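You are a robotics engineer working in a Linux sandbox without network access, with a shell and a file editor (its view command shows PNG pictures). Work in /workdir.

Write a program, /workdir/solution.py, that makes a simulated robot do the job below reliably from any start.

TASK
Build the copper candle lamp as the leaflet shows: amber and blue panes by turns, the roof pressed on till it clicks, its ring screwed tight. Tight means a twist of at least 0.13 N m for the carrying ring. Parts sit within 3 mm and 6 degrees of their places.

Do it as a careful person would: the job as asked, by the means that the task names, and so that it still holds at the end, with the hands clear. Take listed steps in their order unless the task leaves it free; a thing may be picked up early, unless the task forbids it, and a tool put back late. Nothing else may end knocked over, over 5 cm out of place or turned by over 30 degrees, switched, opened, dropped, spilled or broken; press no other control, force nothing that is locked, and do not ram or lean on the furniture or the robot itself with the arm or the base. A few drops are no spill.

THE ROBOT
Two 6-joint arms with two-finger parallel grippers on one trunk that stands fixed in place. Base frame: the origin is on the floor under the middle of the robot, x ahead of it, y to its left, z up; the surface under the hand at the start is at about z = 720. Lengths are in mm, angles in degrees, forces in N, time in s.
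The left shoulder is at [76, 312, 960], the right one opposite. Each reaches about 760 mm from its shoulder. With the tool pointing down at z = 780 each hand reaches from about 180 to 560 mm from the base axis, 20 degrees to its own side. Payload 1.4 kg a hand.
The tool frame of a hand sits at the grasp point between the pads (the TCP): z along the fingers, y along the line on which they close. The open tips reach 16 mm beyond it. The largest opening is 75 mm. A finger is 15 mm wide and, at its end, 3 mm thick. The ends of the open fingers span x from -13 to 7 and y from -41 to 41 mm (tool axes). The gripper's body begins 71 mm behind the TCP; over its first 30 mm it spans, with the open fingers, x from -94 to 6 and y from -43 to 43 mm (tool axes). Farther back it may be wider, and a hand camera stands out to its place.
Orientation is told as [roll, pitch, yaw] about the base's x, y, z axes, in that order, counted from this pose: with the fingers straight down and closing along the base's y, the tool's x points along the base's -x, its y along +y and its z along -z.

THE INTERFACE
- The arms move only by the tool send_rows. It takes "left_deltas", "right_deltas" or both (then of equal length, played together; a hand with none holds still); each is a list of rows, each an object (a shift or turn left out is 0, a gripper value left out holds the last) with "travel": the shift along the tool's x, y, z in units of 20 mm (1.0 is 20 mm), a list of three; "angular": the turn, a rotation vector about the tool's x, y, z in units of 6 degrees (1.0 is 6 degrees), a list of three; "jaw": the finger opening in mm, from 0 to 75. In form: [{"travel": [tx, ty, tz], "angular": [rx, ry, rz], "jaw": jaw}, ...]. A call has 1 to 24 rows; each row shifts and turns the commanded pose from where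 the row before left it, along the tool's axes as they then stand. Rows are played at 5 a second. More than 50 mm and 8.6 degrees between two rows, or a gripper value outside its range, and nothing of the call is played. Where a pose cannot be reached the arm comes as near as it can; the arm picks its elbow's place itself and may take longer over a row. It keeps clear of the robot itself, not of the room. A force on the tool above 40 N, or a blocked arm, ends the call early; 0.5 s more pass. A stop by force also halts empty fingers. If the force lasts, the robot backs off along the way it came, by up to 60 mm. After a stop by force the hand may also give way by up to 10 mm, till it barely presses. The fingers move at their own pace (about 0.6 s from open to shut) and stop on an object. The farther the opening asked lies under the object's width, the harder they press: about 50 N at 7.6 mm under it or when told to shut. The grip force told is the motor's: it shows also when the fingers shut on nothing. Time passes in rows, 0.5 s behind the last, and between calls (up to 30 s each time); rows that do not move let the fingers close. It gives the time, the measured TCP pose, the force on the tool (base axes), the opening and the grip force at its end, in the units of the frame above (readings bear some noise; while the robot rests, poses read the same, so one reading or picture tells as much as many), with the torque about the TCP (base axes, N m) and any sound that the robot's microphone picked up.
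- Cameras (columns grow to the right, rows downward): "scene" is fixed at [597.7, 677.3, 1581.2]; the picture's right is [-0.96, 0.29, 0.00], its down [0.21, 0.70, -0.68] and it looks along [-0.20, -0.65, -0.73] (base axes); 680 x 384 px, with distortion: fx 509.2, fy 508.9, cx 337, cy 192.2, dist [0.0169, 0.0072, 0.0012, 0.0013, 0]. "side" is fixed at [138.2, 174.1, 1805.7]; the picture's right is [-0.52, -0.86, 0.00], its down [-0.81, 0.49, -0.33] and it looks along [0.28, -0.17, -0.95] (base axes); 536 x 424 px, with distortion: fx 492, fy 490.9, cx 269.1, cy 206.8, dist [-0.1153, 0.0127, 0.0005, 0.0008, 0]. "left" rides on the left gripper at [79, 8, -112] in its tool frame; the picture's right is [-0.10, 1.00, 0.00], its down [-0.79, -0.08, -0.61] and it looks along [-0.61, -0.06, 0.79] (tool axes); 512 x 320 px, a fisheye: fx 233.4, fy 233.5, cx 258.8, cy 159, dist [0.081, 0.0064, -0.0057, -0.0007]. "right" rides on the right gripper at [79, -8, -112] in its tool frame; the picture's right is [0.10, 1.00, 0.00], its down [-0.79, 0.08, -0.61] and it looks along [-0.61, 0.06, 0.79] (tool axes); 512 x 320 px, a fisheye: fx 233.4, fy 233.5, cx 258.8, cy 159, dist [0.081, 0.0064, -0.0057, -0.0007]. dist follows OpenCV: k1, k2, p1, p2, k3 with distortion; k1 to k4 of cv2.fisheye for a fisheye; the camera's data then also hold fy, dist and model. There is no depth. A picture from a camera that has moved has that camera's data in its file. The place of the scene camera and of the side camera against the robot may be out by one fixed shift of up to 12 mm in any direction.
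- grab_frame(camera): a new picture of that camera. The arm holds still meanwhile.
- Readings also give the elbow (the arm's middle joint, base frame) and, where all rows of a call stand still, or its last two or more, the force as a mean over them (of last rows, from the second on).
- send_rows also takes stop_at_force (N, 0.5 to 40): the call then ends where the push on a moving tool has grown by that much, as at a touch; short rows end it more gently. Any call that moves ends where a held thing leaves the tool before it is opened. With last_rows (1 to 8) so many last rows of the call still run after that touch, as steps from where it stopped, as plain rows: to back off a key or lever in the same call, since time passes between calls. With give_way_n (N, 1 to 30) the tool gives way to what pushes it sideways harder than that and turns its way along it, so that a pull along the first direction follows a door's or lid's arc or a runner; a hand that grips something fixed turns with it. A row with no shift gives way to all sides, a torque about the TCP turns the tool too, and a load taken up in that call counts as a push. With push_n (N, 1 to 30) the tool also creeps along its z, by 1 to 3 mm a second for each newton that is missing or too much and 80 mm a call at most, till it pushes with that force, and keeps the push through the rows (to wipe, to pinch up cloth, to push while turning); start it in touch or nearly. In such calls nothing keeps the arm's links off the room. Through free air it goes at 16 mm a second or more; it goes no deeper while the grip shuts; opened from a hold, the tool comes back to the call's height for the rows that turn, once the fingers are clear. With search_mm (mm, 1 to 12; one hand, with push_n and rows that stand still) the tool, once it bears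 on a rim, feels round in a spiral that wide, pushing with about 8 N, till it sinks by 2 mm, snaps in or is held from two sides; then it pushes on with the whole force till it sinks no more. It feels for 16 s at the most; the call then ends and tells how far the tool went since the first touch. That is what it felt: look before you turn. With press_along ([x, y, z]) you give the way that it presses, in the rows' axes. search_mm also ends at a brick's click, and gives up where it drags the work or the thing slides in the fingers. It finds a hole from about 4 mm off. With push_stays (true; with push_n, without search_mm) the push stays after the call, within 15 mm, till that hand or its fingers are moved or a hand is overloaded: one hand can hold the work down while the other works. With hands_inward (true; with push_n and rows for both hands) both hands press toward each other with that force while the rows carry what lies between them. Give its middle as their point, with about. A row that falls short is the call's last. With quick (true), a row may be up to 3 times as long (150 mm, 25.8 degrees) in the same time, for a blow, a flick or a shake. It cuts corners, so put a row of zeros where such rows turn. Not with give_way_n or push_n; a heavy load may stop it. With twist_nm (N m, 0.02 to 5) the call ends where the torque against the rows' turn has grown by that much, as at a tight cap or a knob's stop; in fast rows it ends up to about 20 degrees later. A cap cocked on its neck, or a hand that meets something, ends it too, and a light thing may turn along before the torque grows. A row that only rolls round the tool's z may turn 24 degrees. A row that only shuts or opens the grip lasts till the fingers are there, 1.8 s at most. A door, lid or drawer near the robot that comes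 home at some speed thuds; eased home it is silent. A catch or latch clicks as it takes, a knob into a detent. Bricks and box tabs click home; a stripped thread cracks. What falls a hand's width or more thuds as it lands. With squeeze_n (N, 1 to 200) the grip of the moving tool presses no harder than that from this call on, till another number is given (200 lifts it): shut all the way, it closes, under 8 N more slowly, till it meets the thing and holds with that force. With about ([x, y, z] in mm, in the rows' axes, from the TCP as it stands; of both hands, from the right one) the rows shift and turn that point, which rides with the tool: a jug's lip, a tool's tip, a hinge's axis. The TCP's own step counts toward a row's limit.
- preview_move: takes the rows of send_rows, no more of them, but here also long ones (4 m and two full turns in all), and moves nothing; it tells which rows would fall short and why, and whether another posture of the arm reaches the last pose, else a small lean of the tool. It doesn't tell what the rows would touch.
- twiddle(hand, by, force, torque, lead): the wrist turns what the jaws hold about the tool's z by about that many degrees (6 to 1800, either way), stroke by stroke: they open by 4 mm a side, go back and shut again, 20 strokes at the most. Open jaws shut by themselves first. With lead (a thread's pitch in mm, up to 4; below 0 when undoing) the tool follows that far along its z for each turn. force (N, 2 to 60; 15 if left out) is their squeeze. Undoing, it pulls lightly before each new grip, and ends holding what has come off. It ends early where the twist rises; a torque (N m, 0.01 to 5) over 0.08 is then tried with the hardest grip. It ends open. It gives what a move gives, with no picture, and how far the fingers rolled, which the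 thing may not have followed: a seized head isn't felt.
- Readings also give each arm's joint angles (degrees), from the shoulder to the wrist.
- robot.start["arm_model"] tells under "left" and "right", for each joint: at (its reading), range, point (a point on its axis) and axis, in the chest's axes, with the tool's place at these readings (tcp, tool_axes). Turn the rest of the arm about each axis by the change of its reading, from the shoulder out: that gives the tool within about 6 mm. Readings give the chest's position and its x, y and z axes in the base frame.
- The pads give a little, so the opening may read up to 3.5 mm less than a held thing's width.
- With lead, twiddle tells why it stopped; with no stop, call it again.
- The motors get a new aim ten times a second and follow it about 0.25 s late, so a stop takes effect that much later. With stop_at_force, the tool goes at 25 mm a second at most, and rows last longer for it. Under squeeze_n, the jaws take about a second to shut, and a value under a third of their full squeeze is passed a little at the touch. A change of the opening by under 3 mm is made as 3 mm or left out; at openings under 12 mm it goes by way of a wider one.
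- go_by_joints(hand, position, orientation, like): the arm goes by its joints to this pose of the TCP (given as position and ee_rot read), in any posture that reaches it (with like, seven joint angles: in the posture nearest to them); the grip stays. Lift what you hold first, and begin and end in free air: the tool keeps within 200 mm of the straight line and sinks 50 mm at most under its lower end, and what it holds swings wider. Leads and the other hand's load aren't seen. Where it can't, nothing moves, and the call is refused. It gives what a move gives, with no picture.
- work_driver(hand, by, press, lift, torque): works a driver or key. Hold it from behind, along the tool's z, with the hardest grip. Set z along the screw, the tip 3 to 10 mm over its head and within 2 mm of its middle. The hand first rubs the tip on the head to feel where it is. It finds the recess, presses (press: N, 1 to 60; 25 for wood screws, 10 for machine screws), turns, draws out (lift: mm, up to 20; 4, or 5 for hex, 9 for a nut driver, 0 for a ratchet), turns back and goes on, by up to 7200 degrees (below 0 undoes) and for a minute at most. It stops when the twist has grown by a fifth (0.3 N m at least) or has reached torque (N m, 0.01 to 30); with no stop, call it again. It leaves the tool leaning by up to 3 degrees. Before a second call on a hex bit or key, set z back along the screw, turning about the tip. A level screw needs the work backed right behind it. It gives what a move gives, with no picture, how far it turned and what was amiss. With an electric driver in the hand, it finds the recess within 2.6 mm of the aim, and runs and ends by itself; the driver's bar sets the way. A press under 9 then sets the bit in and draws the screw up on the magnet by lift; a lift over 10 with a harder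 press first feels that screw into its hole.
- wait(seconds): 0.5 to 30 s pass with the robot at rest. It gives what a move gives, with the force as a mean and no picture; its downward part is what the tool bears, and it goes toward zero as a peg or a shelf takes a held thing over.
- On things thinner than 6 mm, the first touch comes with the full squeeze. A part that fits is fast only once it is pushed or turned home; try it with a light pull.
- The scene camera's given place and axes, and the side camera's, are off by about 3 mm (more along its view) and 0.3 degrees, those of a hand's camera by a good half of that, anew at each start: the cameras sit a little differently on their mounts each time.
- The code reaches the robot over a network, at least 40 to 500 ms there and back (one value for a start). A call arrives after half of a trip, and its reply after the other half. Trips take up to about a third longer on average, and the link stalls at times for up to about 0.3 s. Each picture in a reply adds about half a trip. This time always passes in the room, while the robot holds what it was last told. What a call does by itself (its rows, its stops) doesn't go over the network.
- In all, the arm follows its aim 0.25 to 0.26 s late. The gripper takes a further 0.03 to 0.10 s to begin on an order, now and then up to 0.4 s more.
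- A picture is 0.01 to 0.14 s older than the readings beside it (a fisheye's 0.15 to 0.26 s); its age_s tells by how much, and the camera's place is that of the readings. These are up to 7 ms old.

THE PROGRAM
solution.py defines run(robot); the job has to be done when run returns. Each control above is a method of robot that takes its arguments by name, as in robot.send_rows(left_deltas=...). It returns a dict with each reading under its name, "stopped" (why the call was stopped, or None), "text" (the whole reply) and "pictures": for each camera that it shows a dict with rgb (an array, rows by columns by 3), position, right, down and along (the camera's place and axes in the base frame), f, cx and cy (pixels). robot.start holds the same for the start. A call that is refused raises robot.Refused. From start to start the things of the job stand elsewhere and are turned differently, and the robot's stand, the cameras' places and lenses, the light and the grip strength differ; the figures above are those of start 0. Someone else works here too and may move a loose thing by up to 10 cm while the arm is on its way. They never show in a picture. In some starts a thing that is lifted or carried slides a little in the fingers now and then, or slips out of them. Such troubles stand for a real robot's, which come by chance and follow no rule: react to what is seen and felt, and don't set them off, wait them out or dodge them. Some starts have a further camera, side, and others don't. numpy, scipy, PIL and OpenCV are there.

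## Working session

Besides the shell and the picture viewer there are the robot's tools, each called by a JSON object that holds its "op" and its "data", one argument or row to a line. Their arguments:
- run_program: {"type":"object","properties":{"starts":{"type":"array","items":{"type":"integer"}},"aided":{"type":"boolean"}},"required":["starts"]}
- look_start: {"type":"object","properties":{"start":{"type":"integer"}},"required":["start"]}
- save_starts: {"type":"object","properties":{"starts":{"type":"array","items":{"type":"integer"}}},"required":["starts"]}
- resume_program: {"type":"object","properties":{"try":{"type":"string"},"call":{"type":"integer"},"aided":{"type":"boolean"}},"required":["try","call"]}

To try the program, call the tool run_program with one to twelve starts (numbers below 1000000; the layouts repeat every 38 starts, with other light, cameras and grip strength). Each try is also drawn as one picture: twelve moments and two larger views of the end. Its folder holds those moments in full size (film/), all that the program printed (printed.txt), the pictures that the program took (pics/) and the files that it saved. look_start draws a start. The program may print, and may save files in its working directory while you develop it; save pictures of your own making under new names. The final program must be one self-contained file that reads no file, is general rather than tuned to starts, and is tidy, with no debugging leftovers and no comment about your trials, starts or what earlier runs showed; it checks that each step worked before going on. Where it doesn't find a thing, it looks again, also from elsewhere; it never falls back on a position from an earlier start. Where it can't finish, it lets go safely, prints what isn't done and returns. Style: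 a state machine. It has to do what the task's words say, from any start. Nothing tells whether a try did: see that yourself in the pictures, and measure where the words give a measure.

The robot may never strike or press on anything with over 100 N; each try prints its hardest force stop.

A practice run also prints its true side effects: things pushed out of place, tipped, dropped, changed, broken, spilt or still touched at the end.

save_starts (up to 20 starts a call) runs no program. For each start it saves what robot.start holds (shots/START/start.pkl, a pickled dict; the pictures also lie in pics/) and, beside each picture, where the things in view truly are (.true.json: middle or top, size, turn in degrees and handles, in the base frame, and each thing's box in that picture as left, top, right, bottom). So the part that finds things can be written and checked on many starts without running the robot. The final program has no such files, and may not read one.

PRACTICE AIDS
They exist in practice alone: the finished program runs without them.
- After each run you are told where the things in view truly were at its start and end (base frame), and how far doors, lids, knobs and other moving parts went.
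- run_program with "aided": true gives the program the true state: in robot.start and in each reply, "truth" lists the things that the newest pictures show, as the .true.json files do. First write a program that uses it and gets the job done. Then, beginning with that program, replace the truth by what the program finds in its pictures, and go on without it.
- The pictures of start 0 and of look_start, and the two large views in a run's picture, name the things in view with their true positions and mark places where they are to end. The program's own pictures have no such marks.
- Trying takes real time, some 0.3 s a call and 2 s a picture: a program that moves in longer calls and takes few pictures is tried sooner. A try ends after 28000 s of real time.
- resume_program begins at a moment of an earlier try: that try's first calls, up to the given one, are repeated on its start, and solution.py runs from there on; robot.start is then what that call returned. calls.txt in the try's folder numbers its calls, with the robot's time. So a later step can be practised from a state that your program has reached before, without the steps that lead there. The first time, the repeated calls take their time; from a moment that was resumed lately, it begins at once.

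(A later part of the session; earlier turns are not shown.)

```bash
cd /workdir && cat src/d_motion.py
```

```text
# ---------------------------------------------------------------- keeping clear

FINGER_EDGE = [(16, -8), (8, -15), (0, -22), (-10, -30), (-20, -40), (-30, -52), (-40, -70), (-50, -94)]
FINGER = np.array([(x, y, z) for z, back in FINGER_EDGE for y in (0, 3 + 0.28 * (16 - z))
                   for x in np.linspace(back, 6, int((6 - back) / 11) + 2)])
HAND_BODY = np.vstack([np.c_[lattice(np.linspace(-78, -10, 4), np.linspace(-30, 30, 4), (-80,)), np.full(16, 18)],
                       [(-44, 0, -115, 32), (-44, 0, -145, 32), (10, 0, -110, 22), (45, 0, -115, 22),
                        (80, -10, -120, 24), (80, 10, -120, 24)]])
OPEN = 75.0
TRAIL = 2.0
PARKING = {"left": tool_pose((290, 370, 1010), 0, 10), "right": tool_pose((290, -225, 1010), 15, 10)}


def hand_spheres(tool, opening, load=None):
    """Centres and radii of spheres that cover a hand and its load."""
    finger = FINGER + [0, opening / 2, 0]
    bare = np.vstack([finger, finger * [1, -1, 1]] + ([apply(load.place, load.shape.hull)] if load else []))
    return apply(tool, np.vstack([HAND_BODY[:, :3], bare])), np.r_[HAND_BODY[:, 3], np.zeros(len(bare))]


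def spheres_apart(one, other):
    """The gap between two sets of spheres; all but the fingers are to keep some room to spare."""
    sizes = one[1][:, None] + other[1]
    return (cdist(one[0], other[0]) - sizes - 12 * (sizes > 0)).min()


def solids_gauge(groups):
    """A function that gives each point's distance to the nearest of some (pose, solids) groups."""
    frames = np.array([inverse(where) for where, solids in groups for _ in solids])
    solids = np.vstack([solids for _, solids in groups])
    turns, shifts = frames[:, :3, :3].transpose(0, 2, 1), frames[:, None, :3, 3]
    return lambda points: solid_distances(points @ turns + shifts, solids).min(0)


def settled(shape, where):
    """The nearest pose in which a shape rests on the table."""
    rests = [rest @ turn(z=yaw) for rest, _ in shape.rests for yaw in (0, 180)]
    rest = max(rests, key=lambda rest: rest[2, :3] @ where[2, :3])
    turned = (where @ inverse(rest))[:2, :2]
    level = turn(z=np.degrees(np.arctan2(turned[1, 0] - turned[0, 1], turned.trace()))) @ rest
    return shift(*(apply(where, shape.centre) - apply(level, shape.centre))[:2], TABLE) @ level


class Thing:
    """A shape at a place, which counts from the thing that it sits in, if any."""

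    def __init__(self, shape, place, parent=None):
        self.shape, self.place, self.parent = shape, place, parent

    @property
    def pose(self):
        return self.parent.pose @ self.place if self.parent else self.place

    @pose.setter
    def pose(self, where):
        self.place = inverse(self.parent.pose) @ where if self.parent else where

    @property
    def centre(self):
        return apply(self.pose, self.shape.centre)

    @property
    def lying(self):
        return tilt(self.pose) > 45


class Room:
    """What is known to stand on the table, and the bounds of the space that is known to be free."""

    def __init__(self):
        self.things, self.missing = {}, set()
        self.right, self.left, self.front, self.back = -305.0, 400.0, 360.0, 560.0
        self.top = TABLE + POST_TOP + 10

    def widen_to_things(self):
        for thing in self.things.values():
            outline = apply(thing.pose, thing.shape.hull)
            self.right = min(self.right, thing.centre[1] - 85, outline[:, 1].min() - 15)
            self.left = max(self.left, outline[:, 1].max() + 80)
            self.back = max(self.back, outline[:, 0].max())
        self.top = TABLE

    def gauge(self, ignore=(), extra=()):
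        """A function that gives each point's distance to the nearest obstacle."""
        fixed = [block((170, 2000), (-2000, self.right), (0, 2000)), block((-500, 160), (-450, 450), (0, 895)),
                 block((180, 2000), (self.left, 2000), (0, TABLE + 160))]
        if "table" not in ignore:
            fixed.append(block((170, 2000), (-2000, 2000), (0, self.top)))
        leaflet = shift(self.back, 0, TABLE) @ turn(y=33)
        groups = [(np.eye(4), fixed), (leaflet, [block((0, 500), (-2000, 2000), (-50, 340))])]
        things = [thing for name, thing in self.things.items() if name not in ignore] + list(extra)
        groups += [(thing.pose, thing.shape.solids) for thing in things]
        return solids_gauge(groups)


class Arm:
    """One arm, commanded in calibrated poses.

    The first joint has play: play is how far its motor stands ahead of the arm, lead how far it is aimed ahead.
    """

    def __init__(self, job, side):
        self.job, self.side = job, side
        self.held = self.held_name = self.held_width = None
        self.play = self.lead = 0.0
        self.aim_joints = self.joints

    def reading(self, name):
        return self.job.reply[f"{self.side}_{name}"]

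    def heard(self, sound):
        return sound in (self.job.reply.get("heard") or "")

    @property
    def joints(self):
        joints = solve_joints(self.side, read_pose(self.job.reply, self.side))
        joints[0] -= self.play
        return joints

    @property
    def pose(self):
        return self.job.calibration.tool(self.side, self.joints)

    @property
    def aim(self):
        return self.job.calibration.tool(self.side, self.aim_joints)

    @property
    def other(self):
        return self.job.arms["left" if self.side == "right" else "right"]

    def joints_for(self, tool):
        return self.job.calibration.joints_for(self.side, tool)

    def margin(self, *tools):
        return min(joint_margin(self.joints_for(tool)) for tool in tools)

    def spheres(self, joints, opening, load=None):
        """Centres and radii of spheres that cover the arm, its hand and the load."""
        links, tool = arm_chain(self.side, joints + self.job.calibration.errors(self.side)[:6] + sag(joints))
        links = np.vstack([np.linspace(links[0], links[1], 5)[2:], np.linspace(links[1], links[2], 8)[1:], links[3:]])
        centres, radii = hand_spheres(tool, opening, load)
        return np.vstack([links, centres]), np.r_[np.full(len(links), 34.0), radii]

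    def gauge(self, opening=None, load=None, ignore=(), extra=()):
        """A function that gives the free space round the arm at given joint angles."""
        opening = self.reading("opening") if opening is None else opening
        distances = self.job.room.gauge(ignore, extra)
        other = self.other
        centres, radii = other.spheres(other.joints, other.reading("opening"), other.held)
        keep = (radii > 0) | (np.arange(len(radii)) % 5 == 0)
        centres, radii = centres[keep], radii[keep]

        def free_space(joints):
            points, sizes = self.spheres(joints, opening, load)
            room = (distances(points) - sizes).min()
            return room if "arm" in ignore else min(room, (cdist(points, centres) - radii - sizes[:, None]).min() - 15)
        return free_space

    # -- moving

    def resume(self):
        """Lets the next move count from where the arm is instead of where it was aimed."""
        self.aim_joints, self.lead = self.joints, self.play

    def follow(self, path, **options):
        """Plays a list of joint angles, one row each; returns why it stopped, if it did."""
        for first in range(0, len(path), 24):
            motors = [self.aim_joints + np.eye(6)[0] * self.lead]
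            for joints in path[first:first + 24]:
                if abs(joints[0] - self.aim_joints[0]) > 0.01:
                    self.lead = np.copysign(HEADING_PLAY, joints[0] - self.aim_joints[0])
                self.aim_joints = joints
                motors.append(joints + np.eye(6)[0] * self.lead)
            tools = [forward(self.side, joints) for joints in motors]
            steps = [inverse(a) @ b for a, b in zip(tools, tools[1:])]
            rows = [{"travel": list(step[:3, 3] / 20), "angular": list(turn_vector(step) / 6)} for step in steps]
            stopped = self.send(rows, [joints[0] for joints in motors], **options)
            if stopped:
                return stopped
        return None

    def send(self, rows, headings=(), **options):
        heading, self.play = self.joints[0], 0.0
        self.job.reply = self.job.robot.send_rows(**{self.side + "_deltas": rows}, **options)
        stopped, motor = self.job.reply["stopped"], self.joints[0]
        for passed in [] if stopped else [each for each in headings if abs(each - motor) > 0.5]:
            heading = np.clip(heading, passed - HEADING_PLAY, passed + HEADING_PLAY)
        self.play = np.clip(motor - heading, -HEADING_PLAY, HEADING_PLAY)
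        if stopped:
            self.resume()
            self.other.resume()
        self.check_hold()
        return stopped

    def glide(self, *goals, speed=60.0, spin=25.0, rest=0, **options):
        """Moves on straight lines from the last aim through the goals."""
        path, last = [], self.aim
        for goal in goals:
            length, angle = gap(last, goal)
            count = int(np.ceil(max(5 * length / speed, 5 * angle / spin, 1)))
            path += [self.joints_for(between(last, goal, (k + 1) / count)) for k in range(count)]
            last = goal
        if min(joint_margin(joints) for joints in path) < min(0, joint_margin(self.aim_joints)) - 1.5:
            raise Trouble(f"the {self.side} arm can't reach along its line")
        return self.follow(path + path[-1:] * rest, **options)

    def stretch(self, a, b, step, angle):
        """Joint angles from a to b, with the hand's points at most a step apart."""
        ends = [forward(self.side, a + share * (b - a)) for share in np.linspace(0, 1, 7)]
        length, turned = np.max([gap(p, q) for p, q in zip(ends, ends[1:])], axis=0) * 6.3
        count = int(np.ceil(max(length / step, turned / angle, 1)))
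        return [a + (b - a) * (k + 1) / count for k in range(count)]

    def route(self, goal, free_space, wanted=22.0):
        """Corner points (joint angles) of a free way to the goal: straight, or up and over."""
        start, end = self.joints, self.joints_for(goal)
        ends = [(forward(self.side, joints), free_space(joints) - 1.5) for joints in (start, end)]
        verdicts = {}

        def free(joints):
            tool = forward(self.side, joints)
            return free_space(joints) >= min(wanted, *(room + 0.1 * max(sum(gap(tool, at)) - 15, 0) for at, room in ends))

        def passable(a, b):
            key = (tuple(a), tuple(b))
            if key not in verdicts:
                steps = self.stretch(a, b, 10, 4)
                verdicts[key] = all(free(joints) for joints in steps[::4] + steps)
            return verdicts[key]

        def corners(joints):
            tool = forward(self.side, joints)
            inward = unit((SHOULDER[self.side] - tool[:3, 3]) * [1, 1, 0])
            moves = [up * UP + back * inward + aside * np.cross(UP, inward) for up in (30, 70, 120, 180, 240)
                     for back in (0, 40, 90, 150) for aside in (0, -70, 70)]
            found = [solve_joints(self.side, shift(*move) @ tool) for move in moves]
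            return [joints] + [each for each in found if joint_margin(each) > 1.5]

        def length(way):
            return sum(np.linalg.norm((b - a) * [1, 1, 1, 0.5, 0.5, 0.3]) + 3 * np.any(a != b) for a, b in zip(way, way[1:]))

        if passable(start, end):
            return [start, end]
        ways = sorted(([start, a, b, end] for a in corners(start) for b in corners(end)), key=length)
        neutral = np.array([-25.0 * np.sign(SHOULDER[self.side][1]), 0, 85, 70, 0, 0])
        ways = ways[:600] + [[start, a, neutral, b, end] for _, a, b, _ in ways[:600]]
        for way in ways:
            legs = list(zip(way, way[1:]))
            if all(passable(a, b) for a, b in legs[:1] + legs[:0:-1]):
                return way
        raise Trouble(f"the {self.side} arm finds no free way")

    def travel(self, goal, ignore=()):
        """Goes to a pose by a free way."""
        way = self.route(goal, self.gauge(load=self.held, ignore=ignore))
        step, angle = (22, 6) if self.held else (32, 7.5)
        path = [joints for a, b in zip(way, way[1:]) for joints in self.stretch(a, b, step, angle)]
        self.resume()
        if self.follow(path + path[-1:]):
            raise Trouble(f"the {self.side} arm was stopped on its way")

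    @property
    def parked(self):
        return gap(self.pose, PARKING[self.side])[0] < 25

    def park(self):
        if not self.parked:
            self.travel(PARKING[self.side])

    def press(self, force, rows=2, **options):
        """Pushes straight down; with search_mm it feels round for the way in."""
        self.send([{}] * rows, push_n=force, press_along=list(-self.pose[2, :3]), **options)
        self.resume()

    def nudge(self, move, speed=45.0):
        """Makes a move (base frame); a short one counts from the aim, which friction holds off the hand."""
        short = gap(move @ self.pose, self.pose)[0] < 10
        if self.glide(between(self.aim, move @ self.aim, 0.7) if short else shift(z=-TRAIL) @ move @ self.pose, speed=speed, rest=2):
            raise Trouble(f"the {self.side} arm was stopped")

    def twist(self, axis, angle, step, **options):
        """Turns clockwise about an upright axis while pressing lightly down; tells how far it went."""
        self.resume()
        start = self.pose
        path = [self.joints_for(turn_about(axis, (0, 0, -each)) @ start) for each in np.arange(step, angle + 0.1, step)]
        self.follow(path, push_n=4, press_along=list(-start[2, :3]), **options)
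        self.resume()
        return -turn_vector(self.pose @ inverse(start))[2]

    # -- gripping

    def jaws(self, opening, squeeze=200):
        self.send([{"jaw": float(opening)}], squeeze_n=squeeze)
        return self.reading("opening")

    def close_on(self, handling):
        """Shuts the fingers; tells whether they stopped at the part's width."""
        return -min(5, handling.width / 2) < self.jaws(0, handling.squeeze) - handling.width < 3

    def hold(self, name, where):
        self.held = Thing(SHAPES[name], inverse(self.pose) @ where, self)
        self.held_name, self.held_width = name, self.reading("opening")

    def release(self, by=10):
        self.held = self.held_name = None
        self.jaws(min(self.reading("opening") + by, OPEN))
        self.resume()

    def check_hold(self):
        """Notices a part that has left the fingers, and records it as missing below the hand."""
        if self.held and self.reading("opening") < max(self.held_width - 6, self.held_width / 2):
            name, room = self.held_name, self.job.room
            room.things[name] = Thing(self.held.shape, settled(self.held.shape, self.held.pose))
            room.missing.add(name)
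            self.held = self.held_name = None
            raise Trouble(f"the {name} has slipped out of the fingers")

    # -- looking

    def look(self):
        picture = self.job.robot.grab_frame(camera=self.side)["pictures"][self.side]
        return View(self.side, picture, self.job.calibration, self.play)

    def viewpoints(self, target, distance, yaws=range(-90, 91, 15), leans=(0, 10, 20, 30, 40), ignore=()):
        """Free poses from which the camera sees a point beside the fingers; yaws count from the arm's own line."""
        free_space = self.gauge(load=self.held, ignore=ignore)
        line = bearing(target - SHOULDER[self.side])
        in_tool = self.job.calibration.mount(self.side)[:3, 3] + distance * np.array([-0.35, 0.0, 0.937])
        tools = [tool_pose(target, line + yaw, lean) @ shift(*-in_tool) for yaw, lean in itertools.product(yaws, leans)]
        return [tool for tool in tools if self.margin(tool) > 3 and free_space(self.joints_for(tool)) > 20]
```

```bash
cd /workdir && cat src/e_scout.py src/f_plan.py
```

```text
# ---------------------------------------------------------------- finding the things

SURVEY_POSES = ((250, 200, -15, 0), (330, 140, 15, 15), (340, 170, -40, 15), (280, 30, -70, 5), (370, 40, -10, 20))
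TABLE_CORNERS = np.array([(190.0, -490.0), (730.0, 420.0)])
JUST_GRIPPED = (0.5, 0.5, 0.5, 1.5, 2, 1.5)
FROM_OTHER_HAND = (1.5, 1.5, 1.5, 4, 4, 4)
UNMOVED = (0.05,) * 6
SLIPPED = (0.7, 6, 0.7, 5, 1, 5)
IN_RACK = (1, 1.5, 3, 4, 4, 1.2)
ON_STUD = (0.3, 0.3, 6, 1, 1, 2)
SURE = 0.3


class Scout:
    """Finds the things on the table and keeps the room's record of them up to date."""

    def __init__(self, job):
        self.job, self.calibration, self.things = job, job.calibration, job.room.things

    def others(self, name):
        return [thing for other, thing in self.things.items() if other != name]

    def survey_views(self):
        views = []
        for arm in self.job.arms.values():
            arm.other.park()
            sign = np.sign(SHOULDER[arm.side][1])
            for x, y, yaw, lean in SURVEY_POSES:
                arm.travel(tool_pose((x, y * sign, 1000), yaw * sign, lean))
                views.append(arm.look())
        return views

    def close_view(self, target, earlier, arms, distance=220):
        """A view of a point, as unlike the earlier ones as can be; None if no arm gets one."""
        def novelty(choice):
            arm, tool = choice
            return min([gap(tool, view.tool)[1] for view in earlier if view.side == arm.side],
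                       default=90 - gap(tool, arm.pose)[1] / 2) - gap(tool, arm.pose)[0] / 50

        for far in (distance, distance + 60, distance + 130):
            choices = [(arm, tool) for arm in arms for tool in arm.viewpoints(target, far)]
            if choices:
                arm, tool = max(choices, key=novelty)
                arm.other.park()
                arm.travel(tool)
                return arm.look()
        return None

    @staticmethod
    def whole_frame(view, near, span):
        """The frame's pose from one view alone, if nearly all of it shows."""
        guesses = propose([view], FRAME, FRAME.rests, near[:2] - span, near[:2] + span, 6, 3)
        sightings = [Sighting(view, FRAME, guess, FREE, (10, 7, 5, 3, 2, 2)) for _, guess in guesses]
        sightings = [each for each in sightings if each.match > 0.6 and each.shown > 0.55 and tilt(each.pose) < 12]
        return max(sightings, key=lambda each: each.match * each.shown, default=None)

    def learn_from(self, view):
        sighting = self.whole_frame(view, self.calibration.frame()[:3, 3], 130)
        if sighting and gap(sighting.pose, self.calibration.frame())[0] > 25 and view.side in self.calibration.known:
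            self.calibration.loosen_frame(50, sighting.pose)
        return bool(sighting) and self.calibration.learn(view, sighting)

    def calibrate(self, views):
        """Calibrates both arms on the frame; returns the further views taken for that."""
        first = [self.whole_frame(view, np.array([450.0, 0.0]), 250) for view in views]
        best = max(filter(None, first), key=lambda each: each.match * each.shown, default=None)
        if not best:
            raise Trouble("the frame is nowhere to be seen")
        self.calibration.loosen_frame(50, best.pose)
        for view in sorted(views, key=lambda view: view is not best.view):
            self.learn_from(view)
        close = []
        for arm in reversed(self.job.arms.values()):
            arm.other.park()
            for _ in range(5):
                view = self.close_view(apply(self.calibration.frame(), FRAME.centre), close, [arm], 270)
                if view:
                    close.append(view)
                    self.learn_from(view)
        if len(self.calibration.known) < 2:
            raise Trouble("an arm could not be calibrated")
        self.things["frame"] = Thing(FRAME, self.calibration.frame())
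        return close

    def candidates(self, views, name, shape, corners):
        """Scores and sightings of a thing's likely poses, the best first."""
        others = [thing for thing in self.others(name) if thing.parent is not self.things.get(name, False)]
        distances = solids_gauge([(thing.pose, thing.shape.solids) for thing in others])
        clear = -100 if name == "rack" else min(np.ptp(shape.hull, axis=0)[:2]) / 2 - 4
        views = [view.without([] if name == "rack" else others) for view in views]
        found = []
        for rest in shape.rests:
            for score, guess in propose(views, shape, [rest], *corners, 4, 4, lambda spots: distances(spots + 5 * UP) > clear):
                nearest = sorted(views, key=lambda view: gap(view.camera, guess)[0])
                sightings = (Sighting(view, shape, guess, ON_TABLE) for view in nearest)
                sightings = list(itertools.islice((each for each in sightings if each.shown > 0.5), 4))
                if sightings:
                    best = max(sightings, key=lambda each: each.match * each.shown)
                    found.append((score * np.mean([each.match for each in sightings]), best))
        return sorted(found, key=lambda each: -each[0])

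    def find(self, name, views, corners):
        """Finds a thing in the views, adding close ones while in doubt; returns its pose or None."""
        shape = self.things[name].shape if name in self.things else SHAPES[name]
        if name == "rack":
            shape = filled_rack_shape([slot for pane, slot in RACK_SLOTS.items()
                                       if "blue" in pane and (pane not in self.things or self.in_rack(pane))])
        close = []
        for _ in range(4):
            found = self.candidates(views + close, name, shape, corners)
            score, best = found[0] if found else (0, None)
            if score > SURE and (len(found) < 2 or found[1][0] < 0.8 * score or gap(found[1][1].pose, best.pose)[0] < 8):
                return best.pose
            target = apply(best.pose, shape.centre) if best else np.r_[corners.mean(0), TABLE]
            close += filter(None, [self.close_view(target, close, self.job.arms.values())])
        return best.pose if best and best.match > 0.6 else None

    def in_rack(self, name):
        return self.things[name].parent is self.things["rack"]

    def table_front(self, views):
        """Where the grey table top begins."""
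        xs = np.arange(150.0, 480.0, 3.0)
        floor = lattice(xs, np.arange(-220, 300, 8), (TABLE,)).reshape(len(xs), -1, 3)
        greys = seen = 0
        for view in views:
            view = view.without(self.things.values())
            pixels = view.pixels(apply(inverse(view.camera), floor))
            shown = sample(view.unhidden, pixels, cv2.BORDER_CONSTANT)
            greys = greys + (shown * (hue_saturation_value(sample(view.image, pixels))[1] < 0.2)).sum(1)
            seen = seen + shown.sum(1)
        rise = np.convolve(greys / (seen + 1), np.r_[np.ones(5), -np.ones(5)], "valid")
        nearest = min(thing.centre[0] for thing in self.things.values())
        return min(xs[5 + rise.argmax()], nearest) if rise.max() > 1.2 else nearest

    def survey(self):
        views = self.survey_views()
        views += self.calibrate(views)
        for name in ("roof", "rack", "holder", "ring", "candle"):
            where = self.find(name, views, TABLE_CORNERS)
            if where is None:
                raise Trouble(f"the {name} is nowhere to be seen")
            self.things[name] = Thing(SHAPES[name], where)
            if name == "rack":
                self.things.update({pane: Thing(SHAPES[pane], slot, self.things[name]) for pane, slot in RACK_SLOTS.items()})
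        self.job.room.front = self.table_front(views)
        self.job.room.widen_to_things()

    def search(self, name):
        """Looks for a thing round its last place, then on the whole table."""
        if name in RACK_SLOTS and self.in_rack(name):
            name = "rack"
        thing, views = self.things[name], []
        for _ in range(3):
            views += filter(None, [self.close_view(thing.centre, views, self.job.arms.values(), 280)])
        where = self.find(name, views, thing.centre[:2] + [[-130], [130]])
        if where is None:
            where = self.find(name, self.survey_views(), TABLE_CORNERS)
        if where is None:
            raise Trouble(f"the {name} is nowhere to be seen")
        if name == "frame":
            where = where @ turn(z=60 * round((bearing(thing.pose[:3, 0]) - bearing(where[:3, 0])) / 60))
        thing.place, thing.parent = where, None

    def hiding(self, view, name):
        """The things that may stand between the camera and a thing, or share its colour."""
        thing, eye = self.things[name], view.camera[:3, 3]
        depth = np.linalg.norm(thing.centre - eye)
        found = [other for other in self.others(name) if other is not thing.parent
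                 and (np.linalg.norm(other.centre - eye) < depth or other.shape.colour is thing.shape.colour)]
        return found + [arm.held for arm in self.job.arms.values() if arm.held]

    def sight(self, view, name, turned=0):
        """Brings the record of a thing up to date from a view; it may have been turned clockwise."""
        thing, view = self.things[name], view.without(self.hiding(view, name))
        guess, spread = (thing.pose, IN_RACK) if thing.parent else (settled(thing.shape, thing.pose), ON_TABLE)
        sighting = max((Sighting(view, thing.shape, guess @ turn(z=-yaw), spread, (9, 6, 4, 3, 2, 2))
                        for yaw in np.arange(0, turned + 1, 11)), key=lambda each: each.match)
        if sighting.match < 0.45 or sighting.support < 14:
            raise Lost(name)
        thing.pose = sighting.pose
        return sighting

    def ring_on_stud(self, view, guess, turned=0):
        """Sights the lamp; returns the ring's place on it, or None if it isn't there."""
        lamp = self.sight(view, "frame", turned).pose
        guess = inverse(lamp) @ guess
        for yaws in ((0,), range(0, 180, 15)):
            guesses = [lamp @ shift(z=guess[2, 3]) @ turn(z=bearing(guess[:3, 0]) + yaw) for yaw in yaws]
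            best = max((Sighting(view, RING, each, ON_STUD, (5, 4, 3, 2, 2)) for each in guesses), key=lambda each: each.support)
            if best.match > 0.5:
                place = inverse(lamp) @ best.pose
                return shift(z=place[2, 3]) @ turn(z=bearing(place[:3, 0]))
        return None

    def sight_held(self, view, arm, spread=UNMOVED):
        """Brings the record of how a part sits in the hand up to date from a view."""
        held = arm.held
        view = view.without([thing for thing in self.things.values() if thing.shape.colour is held.shape.colour is copper])
        kept = Sighting(view, held.shape, held.pose, spread, (4, 3, 2, 2), arm.pose)
        slid = Sighting(view, held.shape, held.pose, SLIPPED, (12, 8, 5, 3, 2, 2), arm.pose)
        sighting = slid if slid.match > kept.match + 0.25 else kept
        if sighting is slid or spread is not UNMOVED:
            held.pose = sighting.pose
        return sighting


# ---------------------------------------------------------------- planning

PAD = np.array([-3.0, 0.0, 7.0])
STANDOFF = shift(z=-55)
ALL_ROUND = range(0, 360, 15)
SLOTS = [turn(z=30 + 60 * k) @ shift(SLOT_APOTHEM, 0, PANE_SEAT) for k in range(6)]
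MEETINGS = np.random.default_rng(0).uniform((300, -200, 830, 0, 0, -120), (480, 200, 1000, 110, 75, 120), (1500, 6))
FIRST_STROKE = 90
HANDY = 0.2


class Handling:
    """How a part is held and where it goes.

    grips are tool poses in the part's frame, seats its poses in the lamp's frame.
    lift takes it clear of where it stood; hover is the height over its seat at which it clears the posts,
    entry the height at which it begins to go in, and drop the height at which it is let go.
    """

    def __init__(self, grips, width, squeeze, seats=(), lift=30, hover=30, entry=0.0, drop=0.0):
        self.grips, self.width, self.squeeze, self.seats = grips, width, squeeze, seats
        self.lift, self.hover, self.entry, self.drop = lift, hover, entry, drop
        self.gape = min(width + 20, 66)


def grips_at(point, yaws, leans):
    """Tool poses, in a part's own frame, that bring the pads to either side of a point."""
    return [tool_pose(point, yaw, lean) @ shift(*-PAD) for yaw in yaws for lean in leans]


def grips_across(height, beside, asides, leans):
    """Grips from the side on a part's axis, for when it lies on the table."""
    return [shift(z=height) @ turn(z=aside) @ turn(x=-90) @ grip
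            for aside in asides for grip in grips_at((0, 0, beside), (90, -90), leans)]


def seats_at(height, step):
    return [shift(z=height) @ turn(z=yaw) for yaw in range(0, 360, step)]


POST_GRIPS = [turn(z=60 * k) @ grip for k in range(6) for grip in grips_at((POST_RADIUS, 0, 106), (0, 180), (0, 12, 24, 36))]
HANDLING = {
    FRAME: Handling(POST_GRIPS, 18, 60, lift=5),
    HOLDER: Handling(grips_at((0, 0, 41), ALL_ROUND, (18, 24, 30, 36)), 30, 35, seats_at(HOLDER_SEAT, 5),
                     hover=122, entry=FLOOR_HEIGHT - HOLDER_SEAT),
    CANDLE: Handling(grips_at((0, 0, 44), ALL_ROUND, (10, 18, 26, 34)), 22, 15, seats_at(CANDLE_SEAT, 5),
                     hover=94, entry=HOLDER_SEAT + HOLDER_HEIGHT - CANDLE_SEAT),
    ROOF: Handling(grips_at((0, 0, 74), range(0, 360, 10), (0, 15, 25, 35, 45)), 28, 60, seats_at(ROOF_SEAT, 60),
                   entry=POST_TOP - ROOF_SEAT),
    RING: Handling(grips_at((0, 0, EYE_CENTRE + 4), (0, 180), (10, 20, 30, 40)), 2 * EYE_WIRE, 40, seats_at(RING_SEAT, 10),
                   entry=ROOF_SEAT + STUD_TOP - RING_SEAT),
    **{shape: Handling(grips_at((0, 0, PANE_HEIGHT - 8), (0, 180), (0, 8, 16, 24, 32)), PANE_WIDTH, 18,
                       lift=100, hover=114, entry=POST_TOP - PANE_SEAT, drop=26) for shape in PANE.values()},
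}
LYING = {RING: Handling(grips_across(1.5, 3, (-16, 0, 16), range(-36, 37, 12)), 22, 40)}
RING_BY_RIM = Handling(grips_at((0, 0, EYE_CENTRE), (90, 270), (10, 20, 30, 40)), 2 * (EYE_RADIUS + EYE_WIRE) - 1, 40)

Plan = collections.namedtuple("Plan", "rating name arm grip seats meeting spot", defaults=(0,) + (None,) * 6)


def best_of(plans):
    return max([Plan(), *plans], key=lambda plan: plan.rating)


def handling_of(thing):
    return (LYING if thing.lying else HANDLING)[thing.shape]


def comfort(arm, tools, free_space):
    """How well an arm passes through some poses, from 0 to 1; below zero if it can't."""
    joints = [arm.joints_for(tool) for tool in tools]
    margin = min(joint_margin(each) for each in joints) - 1
    if margin < 0:
        return margin
    room = min(free_space(each) for each in joints) - 1
    if room < 0:
        return room
    return np.sqrt(min(margin, 25) / 25 * min(room, 12) / 12) * np.cos(np.radians(joints[0][5]) / 3)


class Planner:
    """Chooses arms, grips and places."""

    def __init__(self, job):
        self.arms, self.room, self.things = job.arms.values(), job.room, job.room.things

    def rate_pick(self, arm, name):
        """A function that rates a grip on a thing where it stands."""
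        thing = self.things[name]
        handling = handling_of(thing)
        free_space = arm.gauge(handling.gape, ignore=(name, "arm"))

        def rate(grip):
            tool = thing.pose @ grip
            return max(comfort(arm, [tool, tool @ STANDOFF, shift(z=handling.lift) @ tool], free_space), 0)
        return rate

    def rate_place(self, arm, name):
        """A function that rates a grip and a seat for putting a part in."""
        frame, shape = self.things["frame"].pose, SHAPES[name]
        handling = HANDLING[shape]
        free_space, known = arm.gauge(handling.width + 8, ignore=(name, "arm")), {}

        def rate(grip, seat):
            hand = seat @ grip
            key = tuple(np.round(hand, 2).ravel())
            if key not in known:
                moves = [shift(z=z) for z in np.linspace(handling.drop, handling.hover, 4)]
                if shape is RING:
                    moves += [turn(z=-share * FIRST_STROKE) for share in (0.5, 1)]
                between_posts = shape in (HOLDER, CANDLE) and abs(wrap(bearing(hand[:3, 1]), 60)) > 8
                known[key] = 0 if between_posts else max(comfort(arm, [frame @ move @ hand for move in moves], free_space), 0)
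            return known[key]
        return rate

    def picks(self, name):
        """All the ways of picking a thing up."""
        grips = handling_of(self.things[name]).grips
        plans = [Plan(rating, name, arm, grip) for arm in self.arms
                 for grip, rating in zip(grips, map(self.rate_pick(arm, name), grips))]
        return [plan for plan in plans if plan.rating > 0]

    def fitting(self, name, seats):
        """The best way of taking a part to one of its seats."""
        rates = {arm: self.rate_place(arm, name) for arm in self.arms}

        def placing(arm, grip):
            return max(rates[arm](grip, seat) for seat in seats)

        if not self.things[name].lying:
            return best_of(plan._replace(rating=plan.rating * placing(plan.arm, plan.grip), seats=seats) for plan in self.picks(name))
        takes = {arm: [Plan(placing(arm, grip), name, arm, grip) for grip in HANDLING[SHAPES[name]].grips] for arm in self.arms}
        plans = [plan._replace(rating=plan.rating * best_of(takes[plan.arm.other]).rating) for plan in self.picks(name)]
        for plan in sorted(plans, key=lambda plan: -plan.rating):
            meeting = self.meeting(plan, takes[plan.arm.other])
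            if meeting:
                return plan._replace(seats=seats, meeting=meeting)
        return Plan()

    def meeting(self, pick, takes):
        """The giver's pose and the taker's grip for passing a part from hand to hand; None if there are none."""
        giver, taker = pick.arm, pick.arm.other
        gapes = LYING[SHAPES[pick.name]].gape, HANDLING[SHAPES[pick.name]].gape
        hand = hand_spheres(pick.grip, gapes[0])
        takes = [take for take in takes if take.rating > 0 and spheres_apart(hand, hand_spheres(take.grip, gapes[1])) > 4]
        inward, choices = -np.sign(SHOULDER[giver.side][1]), []
        for *at, yaw, lean, roll in MEETINGS if takes else ():
            tool = tool_pose(at, inward * yaw, lean) @ turn(z=roll)
            margin = min(giver.margin(tool, tool @ STANDOFF), 25)
            for take in takes if margin > 8 else ():
                other = tool @ inverse(pick.grip) @ take.grip
                score = take.rating * min(margin, taker.margin(other, other @ STANDOFF) - 3) * (1300 - at[2])
                choices.append((score, tool, other, take.grip))
        distances = self.room.gauge()
        for score, tool, other, grip in sorted(choices, key=lambda choice: -choice[0]):
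            both = giver.spheres(giver.joints_for(tool), gapes[0]), taker.spheres(taker.joints_for(other), gapes[1])
            if score > 0 and spheres_apart(*both) > 3 and all((distances(centres) - radii).min() > 35 for centres, radii in both):
                return tool, grip
        return None

    def pane(self, left):
        """The plan for the first of the panes that are left, rated by the hardest of them."""
        filled = {round((bearing(self.things[name].place[:3, 3]) - 30) / 60) % 6: name for name in RACK_SLOTS if name not in left}
        empty = [k for k in range(6) if k not in filled]
        plans = {(name, k): self.fitting(name, [SLOTS[k], SLOTS[k] @ turn(z=180)]) for name in left for k in empty}
        schemes = [[plans[pair] for pair in zip(left, order)] for order in itertools.permutations(empty)
                   if len({(k + ("blue" in name)) % 2 for k, name in [*zip(order, left), *filled.items()]}) == 1]
        best = max(schemes, key=lambda scheme: sorted(plan.rating for plan in scheme))
        return best[0]._replace(rating=min(plan.rating for plan in best))

    def part(self, left):
        """The plan for the first of the parts that are left."""
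        if left[0] in RACK_SLOTS:
            return self.pane([name for name in left if name in RACK_SLOTS])
        return self.fitting(left[0], HANDLING[SHAPES[left[0]]].seats)

    def stroke(self):
        """The arm, handling, grip and angle for the next turn of the ring."""
        ring, strokes = self.things["ring"].pose, []
        for arm, handling in itertools.product(self.arms, (HANDLING[RING], RING_BY_RIM)):
            free_space = arm.gauge(handling.gape, ignore=("ring", "arm"))
            for grip in handling.grips:
                rating, way = 1, gap(arm.pose, ring @ grip)[0]
                for angle in range(0, 181, 15):
                    tool = ring @ turn(z=-angle) @ grip
                    rating = min(rating, comfort(arm, [tool, shift(z=handling.lift) @ tool], free_space))
                    if rating > 0 and angle:
                        strokes.append((angle * rating / (200 + way), arm, handling, grip, angle))
        if not strokes:
            raise Trouble("no hand can turn the ring")
        return max(strokes, key=lambda stroke: stroke[0])[1:]

    # -- handier places

    def free_spots(self, shape, ignore=()):
        """Points of the table near the robot that have room for a shape, in mixed order."""
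        spots = lattice(np.arange(max(self.room.front + 50, 280), 520, 30), np.arange(self.room.right + 130, 300, 30), (TABLE,))
        room = self.room.gauge(ignore=("table", *ignore))(spots + 10 * UP)
        return np.random.default_rng(0).permutation(spots[room > 45 + np.ptp(shape.hull[:, 0]) / 2])

    def moving(self, left):
        """A way of setting the next part down where it is handier."""
        thing, picks = self.things[left[0]], self.picks(left[0])
        here, middle, best = thing.pose, thing.centre, Plan()
        for spot, yaw in zip(self.free_spots(thing.shape, left[:1])[:25], itertools.cycle((0, 40, -40, 80, -80))):
            thing.pose = shift(*spot[:2]) @ turn(z=yaw) @ shift(*-middle[:2]) @ here
            rates = {arm: self.rate_pick(arm, left[0]) for arm in self.arms}
            plan = best_of(pick._replace(rating=pick.rating * rates[pick.arm](pick.grip), spot=thing.pose) for pick in picks)
            if plan.rating > best.rating:
                best = best_of([best, plan._replace(rating=plan.rating * self.part(left).rating)])
        thing.pose = here
        return best

    def frame_spots(self):
        """Free places that the frame can be slid to, the handiest first."""
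        frame = self.things["frame"]
        here = frame.pose[:3, 3] * [1, 1, 0] + TABLE * UP
        others = {name: thing for name, thing in self.things.items() if frame not in (thing, thing.parent)}
        distances = solids_gauge([(thing.pose, thing.shape.solids) for thing in others.values()])
        spots = lattice(np.arange(max(self.room.front + 72, 290), 560, 8), np.arange(-200, 280, 8), (TABLE,))
        room = distances(np.linspace(here, spots, 15).reshape(-1, 3) + 10 * UP).reshape(15, -1)
        free = (room[-1] > 92) & (room.min(0) > min(86, room[0, 0] - 1))
        far = {side: np.linalg.norm((spots - shoulder)[:, :2], axis=1) for side, shoulder in SHOULDER.items()}
        cost = np.maximum(far["left"] - 400, 0) + np.maximum(far["right"] - 510, 0) + 0.1 * np.linalg.norm(spots - here, axis=1)
        for name in others.keys() & {"holder", "candle", "ring"}:
            cost += np.maximum(150 - np.linalg.norm(spots - others[name].centre, axis=1), 0)
        yaw = bearing(frame.pose[:3, 0])
        return [shift(*spot) @ turn(z=yaw + wrap(bearing(spot - SHOULDER["left"]) + 30 - yaw, 60))
                for spot in spots[free][np.argsort(cost[free])][:40:4]]

    def sliding(self, left):
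        """A way of sliding the frame to a handier place, rated by the plan for the next part from there."""
        frame, picks = self.things["frame"], self.picks("frame")
        inside = [name for name, thing in self.things.items() if frame in (thing, thing.parent)]
        free_space = {arm: arm.gauge(HANDLING[FRAME].gape, ignore=(*inside, "arm")) for arm in self.arms}
        here, best = frame.pose, Plan()
        for spot in self.frame_spots():
            way = [between(here, spot, share) for share in (0.3, 0.6, 1)] + [shift(z=30) @ spot]
            plan = best_of(pick._replace(rating=pick.rating * comfort(pick.arm, [each @ pick.grip for each in way], free_space[pick.arm]))
                           for pick in picks)
            if plan.rating > 0:
                frame.pose = spot
                best = best_of([best, plan._replace(rating=self.part(left).rating, spot=spot)])
                frame.pose = here
                if best.rating > HANDY:
                    break
        return best
```

```bash
cd /workdir && cat src/g_work.py src/h_job.py
```

```text
# ---------------------------------------------------------------- handling the parts

TIGHT = 0.25


def untwisted(shape, where, like):
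    """For a round part, the same pose turned about its own axis to be nearest to another."""
    if shape not in (HOLDER, CANDLE):
        return where
    return where @ turn(z=bearing((inverse(where) @ like)[:3, 0]))


class Worker:
    """Carries the plans out, by sight and feel."""

    def __init__(self, job):
        self.scout, self.planner, self.things = job.scout, job.planner, job.room.things

    @property
    def frame(self):
        return self.things["frame"]

    # -- picking up and letting go

    def check_place(self, arm, name):
        """Sights a thing that the hand is making for; tells how far that moved its record."""
        thing, before = self.things[name], self.things[name].pose
        self.scout.sight(arm.look(), name)
        thing.pose = untwisted(thing.shape, thing.pose, before)
        return gap(before, thing.pose)[0]

    def close_in(self, arm, name, grip, tolerance):
        """Moves the hand, by sight, to a pose given in a thing's frame."""
        thing = self.things[name]
        arm.nudge(thing.pose @ grip @ inverse(arm.pose))
        for _ in range(3):
            if self.check_place(arm, name) > 12:
                raise Lost(name)
            if np.linalg.norm((inverse(arm.pose) @ thing.pose @ grip)[:3, 3] * [0.7, 1, 0.6]) < tolerance:
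                return
            arm.nudge(thing.pose @ grip @ inverse(arm.pose))

    def grasp(self, arm, name, grip):
        thing = self.things[name]
        handling = handling_of(thing)
        arm.other.park()
        arm.jaws(handling.gape)
        arm.travel(thing.pose @ grip @ STANDOFF)
        self.check_place(arm, name)
        self.close_in(arm, name, grip @ shift(z=-22), 3)
        self.close_in(arm, name, grip, 1.8)
        if not arm.close_on(handling):
            raise Lost(name)

    def pick(self, arm, name, grip):
        self.grasp(arm, name, grip)
        thing = self.things.pop(name)
        arm.hold(name, thing.pose)
        arm.glide(shift(z=handling_of(thing).lift) @ arm.aim, rest=1)
        self.scout.sight_held(arm.look(), arm, JUST_GRIPPED)

    def hand_over(self, giver, meeting, grip):
        taker, handling = giver.other, HANDLING[giver.held.shape]
        taker.jaws(handling.gape)
        giver.travel(meeting)
        taker.travel(giver.held.pose @ grip @ STANDOFF)
        for back in (22, 0, 0):
            self.scout.sight_held(taker.look(), giver, FROM_OTHER_HAND)
            taker.nudge(giver.held.pose @ grip @ shift(z=-back) @ inverse(taker.pose))
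        if not taker.close_on(handling):
            raise Trouble(f"the {taker.side} hand did not get hold of the {giver.held_name}")
        taker.hold(giver.held_name, giver.held.pose)
        giver.release(14)
        giver.glide(giver.aim @ STANDOFF, rest=1)
        self.scout.sight_held(giver.look(), taker, FROM_OTHER_HAND)

    def let_go(self, arm, place, parent=None):
        """Opens the fingers, draws the hand back and records the part at a place."""
        self.things[arm.held_name] = Thing(arm.held.shape, place, parent)
        arm.release()
        arm.glide(shift(z=30) @ arm.aim, rest=1)

    def set_down(self, arm, where):
        arm.travel(shift(z=30) @ where @ inverse(arm.held.place))
        arm.nudge(shift(z=-2) @ where @ inverse(arm.held.pose))
        self.let_go(arm, where)

    def put_aside(self, arm):
        """Sets the held part down on a free spot of the table, the way it is nearest to resting."""
        resting, grip = settled(arm.held.shape, arm.held.pose), inverse(arm.held.place)
        free_space = arm.gauge(arm.reading("opening") + 10)
        for spot, yaw in itertools.product(self.planner.free_spots(arm.held.shape), (0, 45, -45)):
            where = shift(*spot[:2]) @ turn(z=yaw) @ shift(*-resting[:2, 3]) @ resting
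            if comfort(arm, [where @ grip, shift(z=30) @ where @ grip], free_space) > 0.1:
                return self.set_down(arm, where)
        raise Trouble(f"there is no place for the {arm.held_name}")

    def slide_frame(self, arm, grip, spot):
        self.grasp(arm, "frame", grip)
        handling, hand = HANDLING[FRAME], inverse(self.frame.pose) @ arm.aim
        way = [shift(z=handling.lift) @ between(self.frame.pose, spot, share) for share in np.linspace(0, 1, 5)] + [spot]
        stopped = arm.glide(*[where @ hand for where in way], speed=50, spin=15, rest=1)
        self.frame.pose = arm.aim @ inverse(hand)
        arm.release(20)
        arm.glide(shift(z=30) @ arm.aim, rest=1)
        if stopped:
            raise Lost("frame")
        self.scout.sight(arm.look(), "frame")

    def back_off(self, arm):
        """Lifts a hand, and what it holds, clear of the work."""
        arm.resume()
        height = 40
        if not arm.held:
            arm.release(12)
        elif np.linalg.norm((arm.held.centre - self.frame.centre)[:2]) < 100:
            lowest = apply(arm.held.pose, arm.held.shape.hull)[:, 2].min()
            height = max(TABLE + self.frame.shape.height + 25 - lowest, 10)
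        heights = [z for z in np.linspace(0, height, 9)[1:] if arm.margin(shift(z=z) @ arm.pose) > 0]
        if heights and not arm.parked:
            arm.glide(shift(z=heights[-1]) @ arm.aim, rest=1)

    # -- putting in

    def watch(self, arm, part=True):
        """Sights the frame, and the held part in the same picture."""
        observed = arm.held.shape is ROOF
        view = (arm.other if observed else arm).look()
        if part:
            self.scout.sight_held(view, arm, FROM_OTHER_HAND if observed else UNMOVED)
        self.scout.sight(view, "frame")

    def offset(self, arm, place):
        return (inverse(self.frame.pose) @ arm.held.pose)[:3, 3] - place[:3, 3]

    def align(self, arm, place, tolerance, part=True):
        """Brings the held part to a place in the lamp, by sight."""
        for _ in range(6):
            goal = untwisted(arm.held.shape, self.frame.pose @ place, arm.held.pose)
            arm.nudge(goal @ inverse(arm.held.pose))
            self.watch(arm, part)
            if np.linalg.norm(self.offset(arm, place)[:2]) < tolerance:
                return

    @staticmethod
    def post_observer(arm, target, leans):
        """Sets the other hand where its camera sees a point from the side."""
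        observer, across = arm.other, arm.pose[:3, 1]
        for distance in (220, 260, 310, 370):
            spots = observer.viewpoints(target, distance, leans=leans)
            if spots:
                return observer.travel(max(spots, key=lambda tool: abs(tool[:3, 2] @ across) + tool[2, 2] + observer.margin(tool) / 100))
        raise Trouble(f"the {observer.side} hand finds no place to watch from")

    def carry(self, arm, seats):
        """Takes the held part to above the best of its seats; returns that seat."""
        handling, grip = HANDLING[arm.held.shape], inverse(arm.held.place)
        rate = self.planner.rate_place(arm, arm.held_name)
        seat = max(seats, key=lambda seat: rate(grip, seat))
        if rate(grip, seat) <= 0:
            raise Awkward(f"the {arm.held_name} can't be put in as it is held")
        arm.other.park()
        arm.travel(shift(z=handling.hover) @ self.frame.pose @ seat @ grip)
        return seat

    def fit_inside(self, arm, seat):
        """Lowers the holder or the candle between the posts and feels it into its seat."""
        handling = HANDLING[arm.held.shape]
        self.watch(arm)
        self.align(arm, shift(z=handling.hover) @ seat, 3)
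        self.align(arm, shift(z=handling.entry + 22) @ seat, 2.5, part=False)
        for _ in range(3):
            self.align(arm, shift(z=handling.entry + 4) @ seat, 1.2, part=False)
            arm.press(5, search_mm=4)
            self.watch(arm, part=False)
            if self.offset(arm, seat)[2] < 3:
                return self.let_go(arm, seat, self.frame)
        raise Trouble(f"the {arm.held_name} does not go into its seat")

    def fit_pane(self, arm, seat):
        """Finds the grooves with the pane's lower corners, lowers it as far as the fingers allow and lets it slide home."""
        handling = HANDLING[arm.held.shape]
        self.watch(arm)
        for _ in range(8):
            self.align(arm, shift(z=handling.entry + 3) @ seat, 1.0)
            across, start = arm.held.pose[:3, 1], arm.aim
            height = self.offset(arm, seat)[2] - handling.entry
            wiggle = [(0, 0), (0, 3), (-1, 4), (1, 5), (-1.5, 6), (1.5, 7), (0, 8)]
            arm.glide(*[shift(*(aside * across - (height + down) * UP)) @ start for aside, down in wiggle], speed=15, rest=2)
            self.watch(arm)
            off = inverse(seat)[:3, :3] @ self.offset(arm, seat)
            if abs(off[0]) < 3 and off[2] < handling.entry - 3:
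                break
            arm.glide(shift(z=3) @ start, speed=30)
        else:
            raise Trouble(f"the {arm.held_name} does not find its grooves")
        for height in (60, handling.drop):
            arm.nudge(self.frame.pose @ shift(z=height) @ seat @ inverse(arm.held.pose))
            self.watch(arm)
            off = inverse(seat)[:3, :3] @ self.offset(arm, seat)
            if abs(off[0]) > 4 or off[2] > height + 8:
                raise Trouble(f"the {arm.held_name} does not run down its grooves")
        self.let_go(arm, seat, self.frame)
        arm.look()

    def fit_roof(self, arm, seat):
        """Lowers the roof over the posts and presses it, harder and harder, until it clicks."""
        handling = HANDLING[ROOF]
        self.post_observer(arm, apply(self.frame.pose, seat[:3, 3]), (35, 45, 55))
        self.watch(arm)
        self.align(arm, shift(z=handling.entry + 12) @ seat, 2)
        self.align(arm, shift(z=handling.entry + 4) @ seat, 1.2)
        arm.press(5, search_mm=4)
        clicked, start = arm.heard("snap"), arm.aim
        self.watch(arm)
        if self.offset(arm, seat)[2] > 6:
            raise Trouble("the roof does not go over the posts")
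        for _ in range(16):
            force = np.array(arm.reading("force"))
            if clicked or force[2] > 34:
                break
            arm.glide(shift(*0.5 * force[:2], -2.5) @ arm.aim, rest=2)
            clicked = arm.heard("snap")
        arm.glide(shift(z=2) @ start, speed=30, rest=1)
        if not clicked:
            raise Trouble("the roof does not click")
        self.let_go(arm, seat, self.frame)
        self.frame.shape = ROOFED_FRAME
        del self.things["roof"]

    # -- the ring

    def measure_ring(self, arm):
        """Takes the held ring's place over the stud from the side, and the lamp's from the hand's own camera."""
        view = arm.other.look()
        self.scout.sight_held(view, arm, FROM_OTHER_HAND)
        self.scout.sight(view, "frame")
        seen = inverse(self.frame.pose) @ arm.held.pose
        self.scout.sight(arm.look(), "frame")
        place = inverse(arm.pose) @ self.frame.pose @ seen
        lean = np.degrees(np.arctan2(place[0, 2], place[2, 2]))
        arm.held.place = shift(place[0, 3], 0, place[2, 3]) @ turn(y=lean) @ turn(z=0 if place[1, 1] > 0 else 180)

    def fit_ring(self, arm, seat):
        """Sets the ring on the stud and gives it its first turn."""
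        handling = HANDLING[RING]
        self.post_observer(arm, apply(self.frame.pose, seat[:3, 3]), (15, 25, 35))
        self.measure_ring(arm)
        for feel in ({}, {"search_mm": 3}, {"search_mm": 4}):
            self.align(arm, shift(z=handling.entry + 10) @ seat, 2)
            self.measure_ring(arm)
            self.align(arm, shift(z=handling.entry + 3) @ seat, 1.0)
            arm.press(4, rows=8, **feel)
            place = self.scout.ring_on_stud(arm.look(), arm.held.pose)
            if place is not None and place[2, 3] < THREAD_START + 1.5:
                break
        else:
            raise Trouble("the ring does not go on the stud")
        arm.other.park()
        self.things["ring"] = Thing(RING, place, self.frame)
        arm.held = arm.held_name = None
        self.turn_ring(arm, handling, FIRST_STROKE)

    def check_ring(self, arm, turned=0):
        place = self.scout.ring_on_stud(arm.look(), self.things["ring"].pose, turned)
        if place is None:
            raise Lost("ring")
        self.things["ring"].place = place

    def grip_ring(self, arm, handling, grip):
        ring = self.things["ring"]
        arm.other.park()
        arm.jaws(handling.gape)
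        arm.travel(shift(z=handling.lift) @ ring.pose @ grip)
        for _ in range(2):
            self.check_ring(arm)
            if gap(ring.pose @ grip, arm.pose)[1] > 20:
                raise Trouble("the ring is not turned as it was")
            arm.nudge(ring.pose @ grip @ inverse(arm.pose))
        if not arm.close_on(handling):
            raise Trouble("the fingers did not close on the ring")

    def turn_ring(self, arm, handling, angle):
        """Gives the ring a stroke; it is tight if it resists and takes the whole lamp along."""
        ring, yaw = self.things["ring"], bearing(self.frame.pose[:3, 0])
        gone = arm.twist(ring.pose[:3, 3], angle, 5, twist_nm=0.2)
        if gone < angle - 10:
            gone += arm.twist(ring.pose[:3, 3], min(25, angle - gone), 2.5)
        torque = arm.reading("ft_torque")[2]
        ring.place = ring.place @ turn(z=-gone)
        arm.jaws(handling.gape)
        arm.glide(shift(z=handling.lift) @ arm.aim, rest=1)
        self.check_ring(arm, min(gone, 55))
        return torque > TIGHT and wrap(yaw - bearing(self.frame.pose[:3, 0])) > 8


# ---------------------------------------------------------------- the job

ORDER = ("holder", "candle", *RACK_SLOTS, "roof", "ring")
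MOST_SETBACKS, MOST_MOVES, MOST_STROKES = 6, 3, 40


class Job:
    """The state machine: each state is a method that returns the next one."""

    def __init__(self, robot):
        self.robot, self.reply = robot, robot.start
        self.calibration, self.room = Calibration(robot.start), Room()
        self.things = self.room.things
        self.arms = {side: Arm(self, side) for side in SHOULDER}
        self.scout, self.planner = Scout(self), Planner(self)
        self.worker = Worker(self)
        self.left, self.plan, self.trouble = list(ORDER), Plan(), None
        self.surveyed = self.tight = False
        self.setbacks = self.moves = self.strokes = 0

    def run(self):
        state = self.survey
        while state:
            try:
                state = state()
            except (Trouble, self.robot.Refused) as trouble:
                print("Setback:", trouble)
                self.trouble = trouble
                self.setbacks += 1
                state = self.report if state == self.withdraw else self.recover if self.setbacks <= MOST_SETBACKS else self.withdraw

    @property
    def holding(self):
        return next((arm for arm in self.arms.values() if arm.held), None)

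    def survey(self):
        self.scout.survey()
        self.surveyed = True
        return self.choose

    def choose(self):
        """Plans the next part, and first makes things handier if that is needed."""
        if not self.left:
            return self.screw
        self.plan = self.planner.part(self.left)
        if self.plan.rating < HANDY and self.moves < MOST_MOVES:
            for way, state in ((self.planner.sliding, self.slide_frame), (self.planner.moving, self.move_part)):
                plan = way(self.left)
                if plan.rating > 1.5 * self.plan.rating + 0.02:
                    self.plan, self.moves = plan, self.moves + 1
                    return state
        if self.plan.arm is None:
            raise Trouble(f"no hand can put the {self.left[0]} in")
        return self.pick

    def slide_frame(self):
        self.worker.slide_frame(self.plan.arm, self.plan.grip, self.plan.spot)
        return self.choose

    def move_part(self):
        self.worker.pick(self.plan.arm, self.plan.name, self.plan.grip)
        self.worker.set_down(self.plan.arm, self.plan.spot)
        return self.choose

    def pick(self):
        self.worker.pick(self.plan.arm, self.plan.name, self.plan.grip)
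        return self.hand_over if self.plan.meeting else self.put_in

    def hand_over(self):
        self.worker.hand_over(self.plan.arm, *self.plan.meeting)
        return self.put_in

    def put_in(self):
        arm, worker = self.holding, self.worker
        fit = {HOLDER: worker.fit_inside, CANDLE: worker.fit_inside, ROOF: worker.fit_roof, RING: worker.fit_ring}
        fit.get(arm.held.shape, worker.fit_pane)(arm, worker.carry(arm, self.plan.seats))
        self.left.pop(0)
        self.setbacks = self.moves = 0
        return self.choose

    def screw(self):
        self.strokes += 1
        if self.strokes > MOST_STROKES:
            return self.withdraw
        arm, handling, grip, angle = self.planner.stroke()
        self.worker.grip_ring(arm, handling, grip)
        self.tight = self.worker.turn_ring(arm, handling, angle)
        return self.withdraw if self.tight else self.screw

    def recover(self):
        """Gets the hands clear, finds again what has gone astray, and takes the work up where it stands."""
        self.reply = self.robot.wait(seconds=1)
        for arm in self.arms.values():
            arm.check_hold()
        for arm in self.arms.values():
            self.worker.back_off(arm)
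        if not self.surveyed:
            return self.survey
        if isinstance(self.trouble, Lost):
            self.room.missing.add(self.trouble.name)
        for name in sorted(self.room.missing):
            self.scout.search(name)
            self.room.missing.remove(name)
        if "ring" in self.things:
            mounted = self.things["ring"].parent is self.things["frame"]
            self.left = [] if mounted else self.left or ["ring"]
        arm = self.holding
        if arm and (isinstance(self.trouble, Awkward) or self.plan.seats is None):
            self.worker.put_aside(arm)
        elif arm:
            return self.hand_over if self.plan.meeting and arm is self.plan.arm else self.put_in
        return self.choose

    def withdraw(self):
        """Lets go safely and takes the hands clear."""
        for arm in self.arms.values():
            self.worker.back_off(arm)
            if arm.held:
                self.worker.put_aside(arm)
            arm.park()
        return self.report

    def report(self):
        undone = [f"the {name} is not put in" for name in self.left] + ([] if self.tight else ["the ring is not screwed tight"])
        print("Not done: " + "; ".join(undone) if undone else "The lamp is built.")


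def run(robot):
    Job(robot).run()
```

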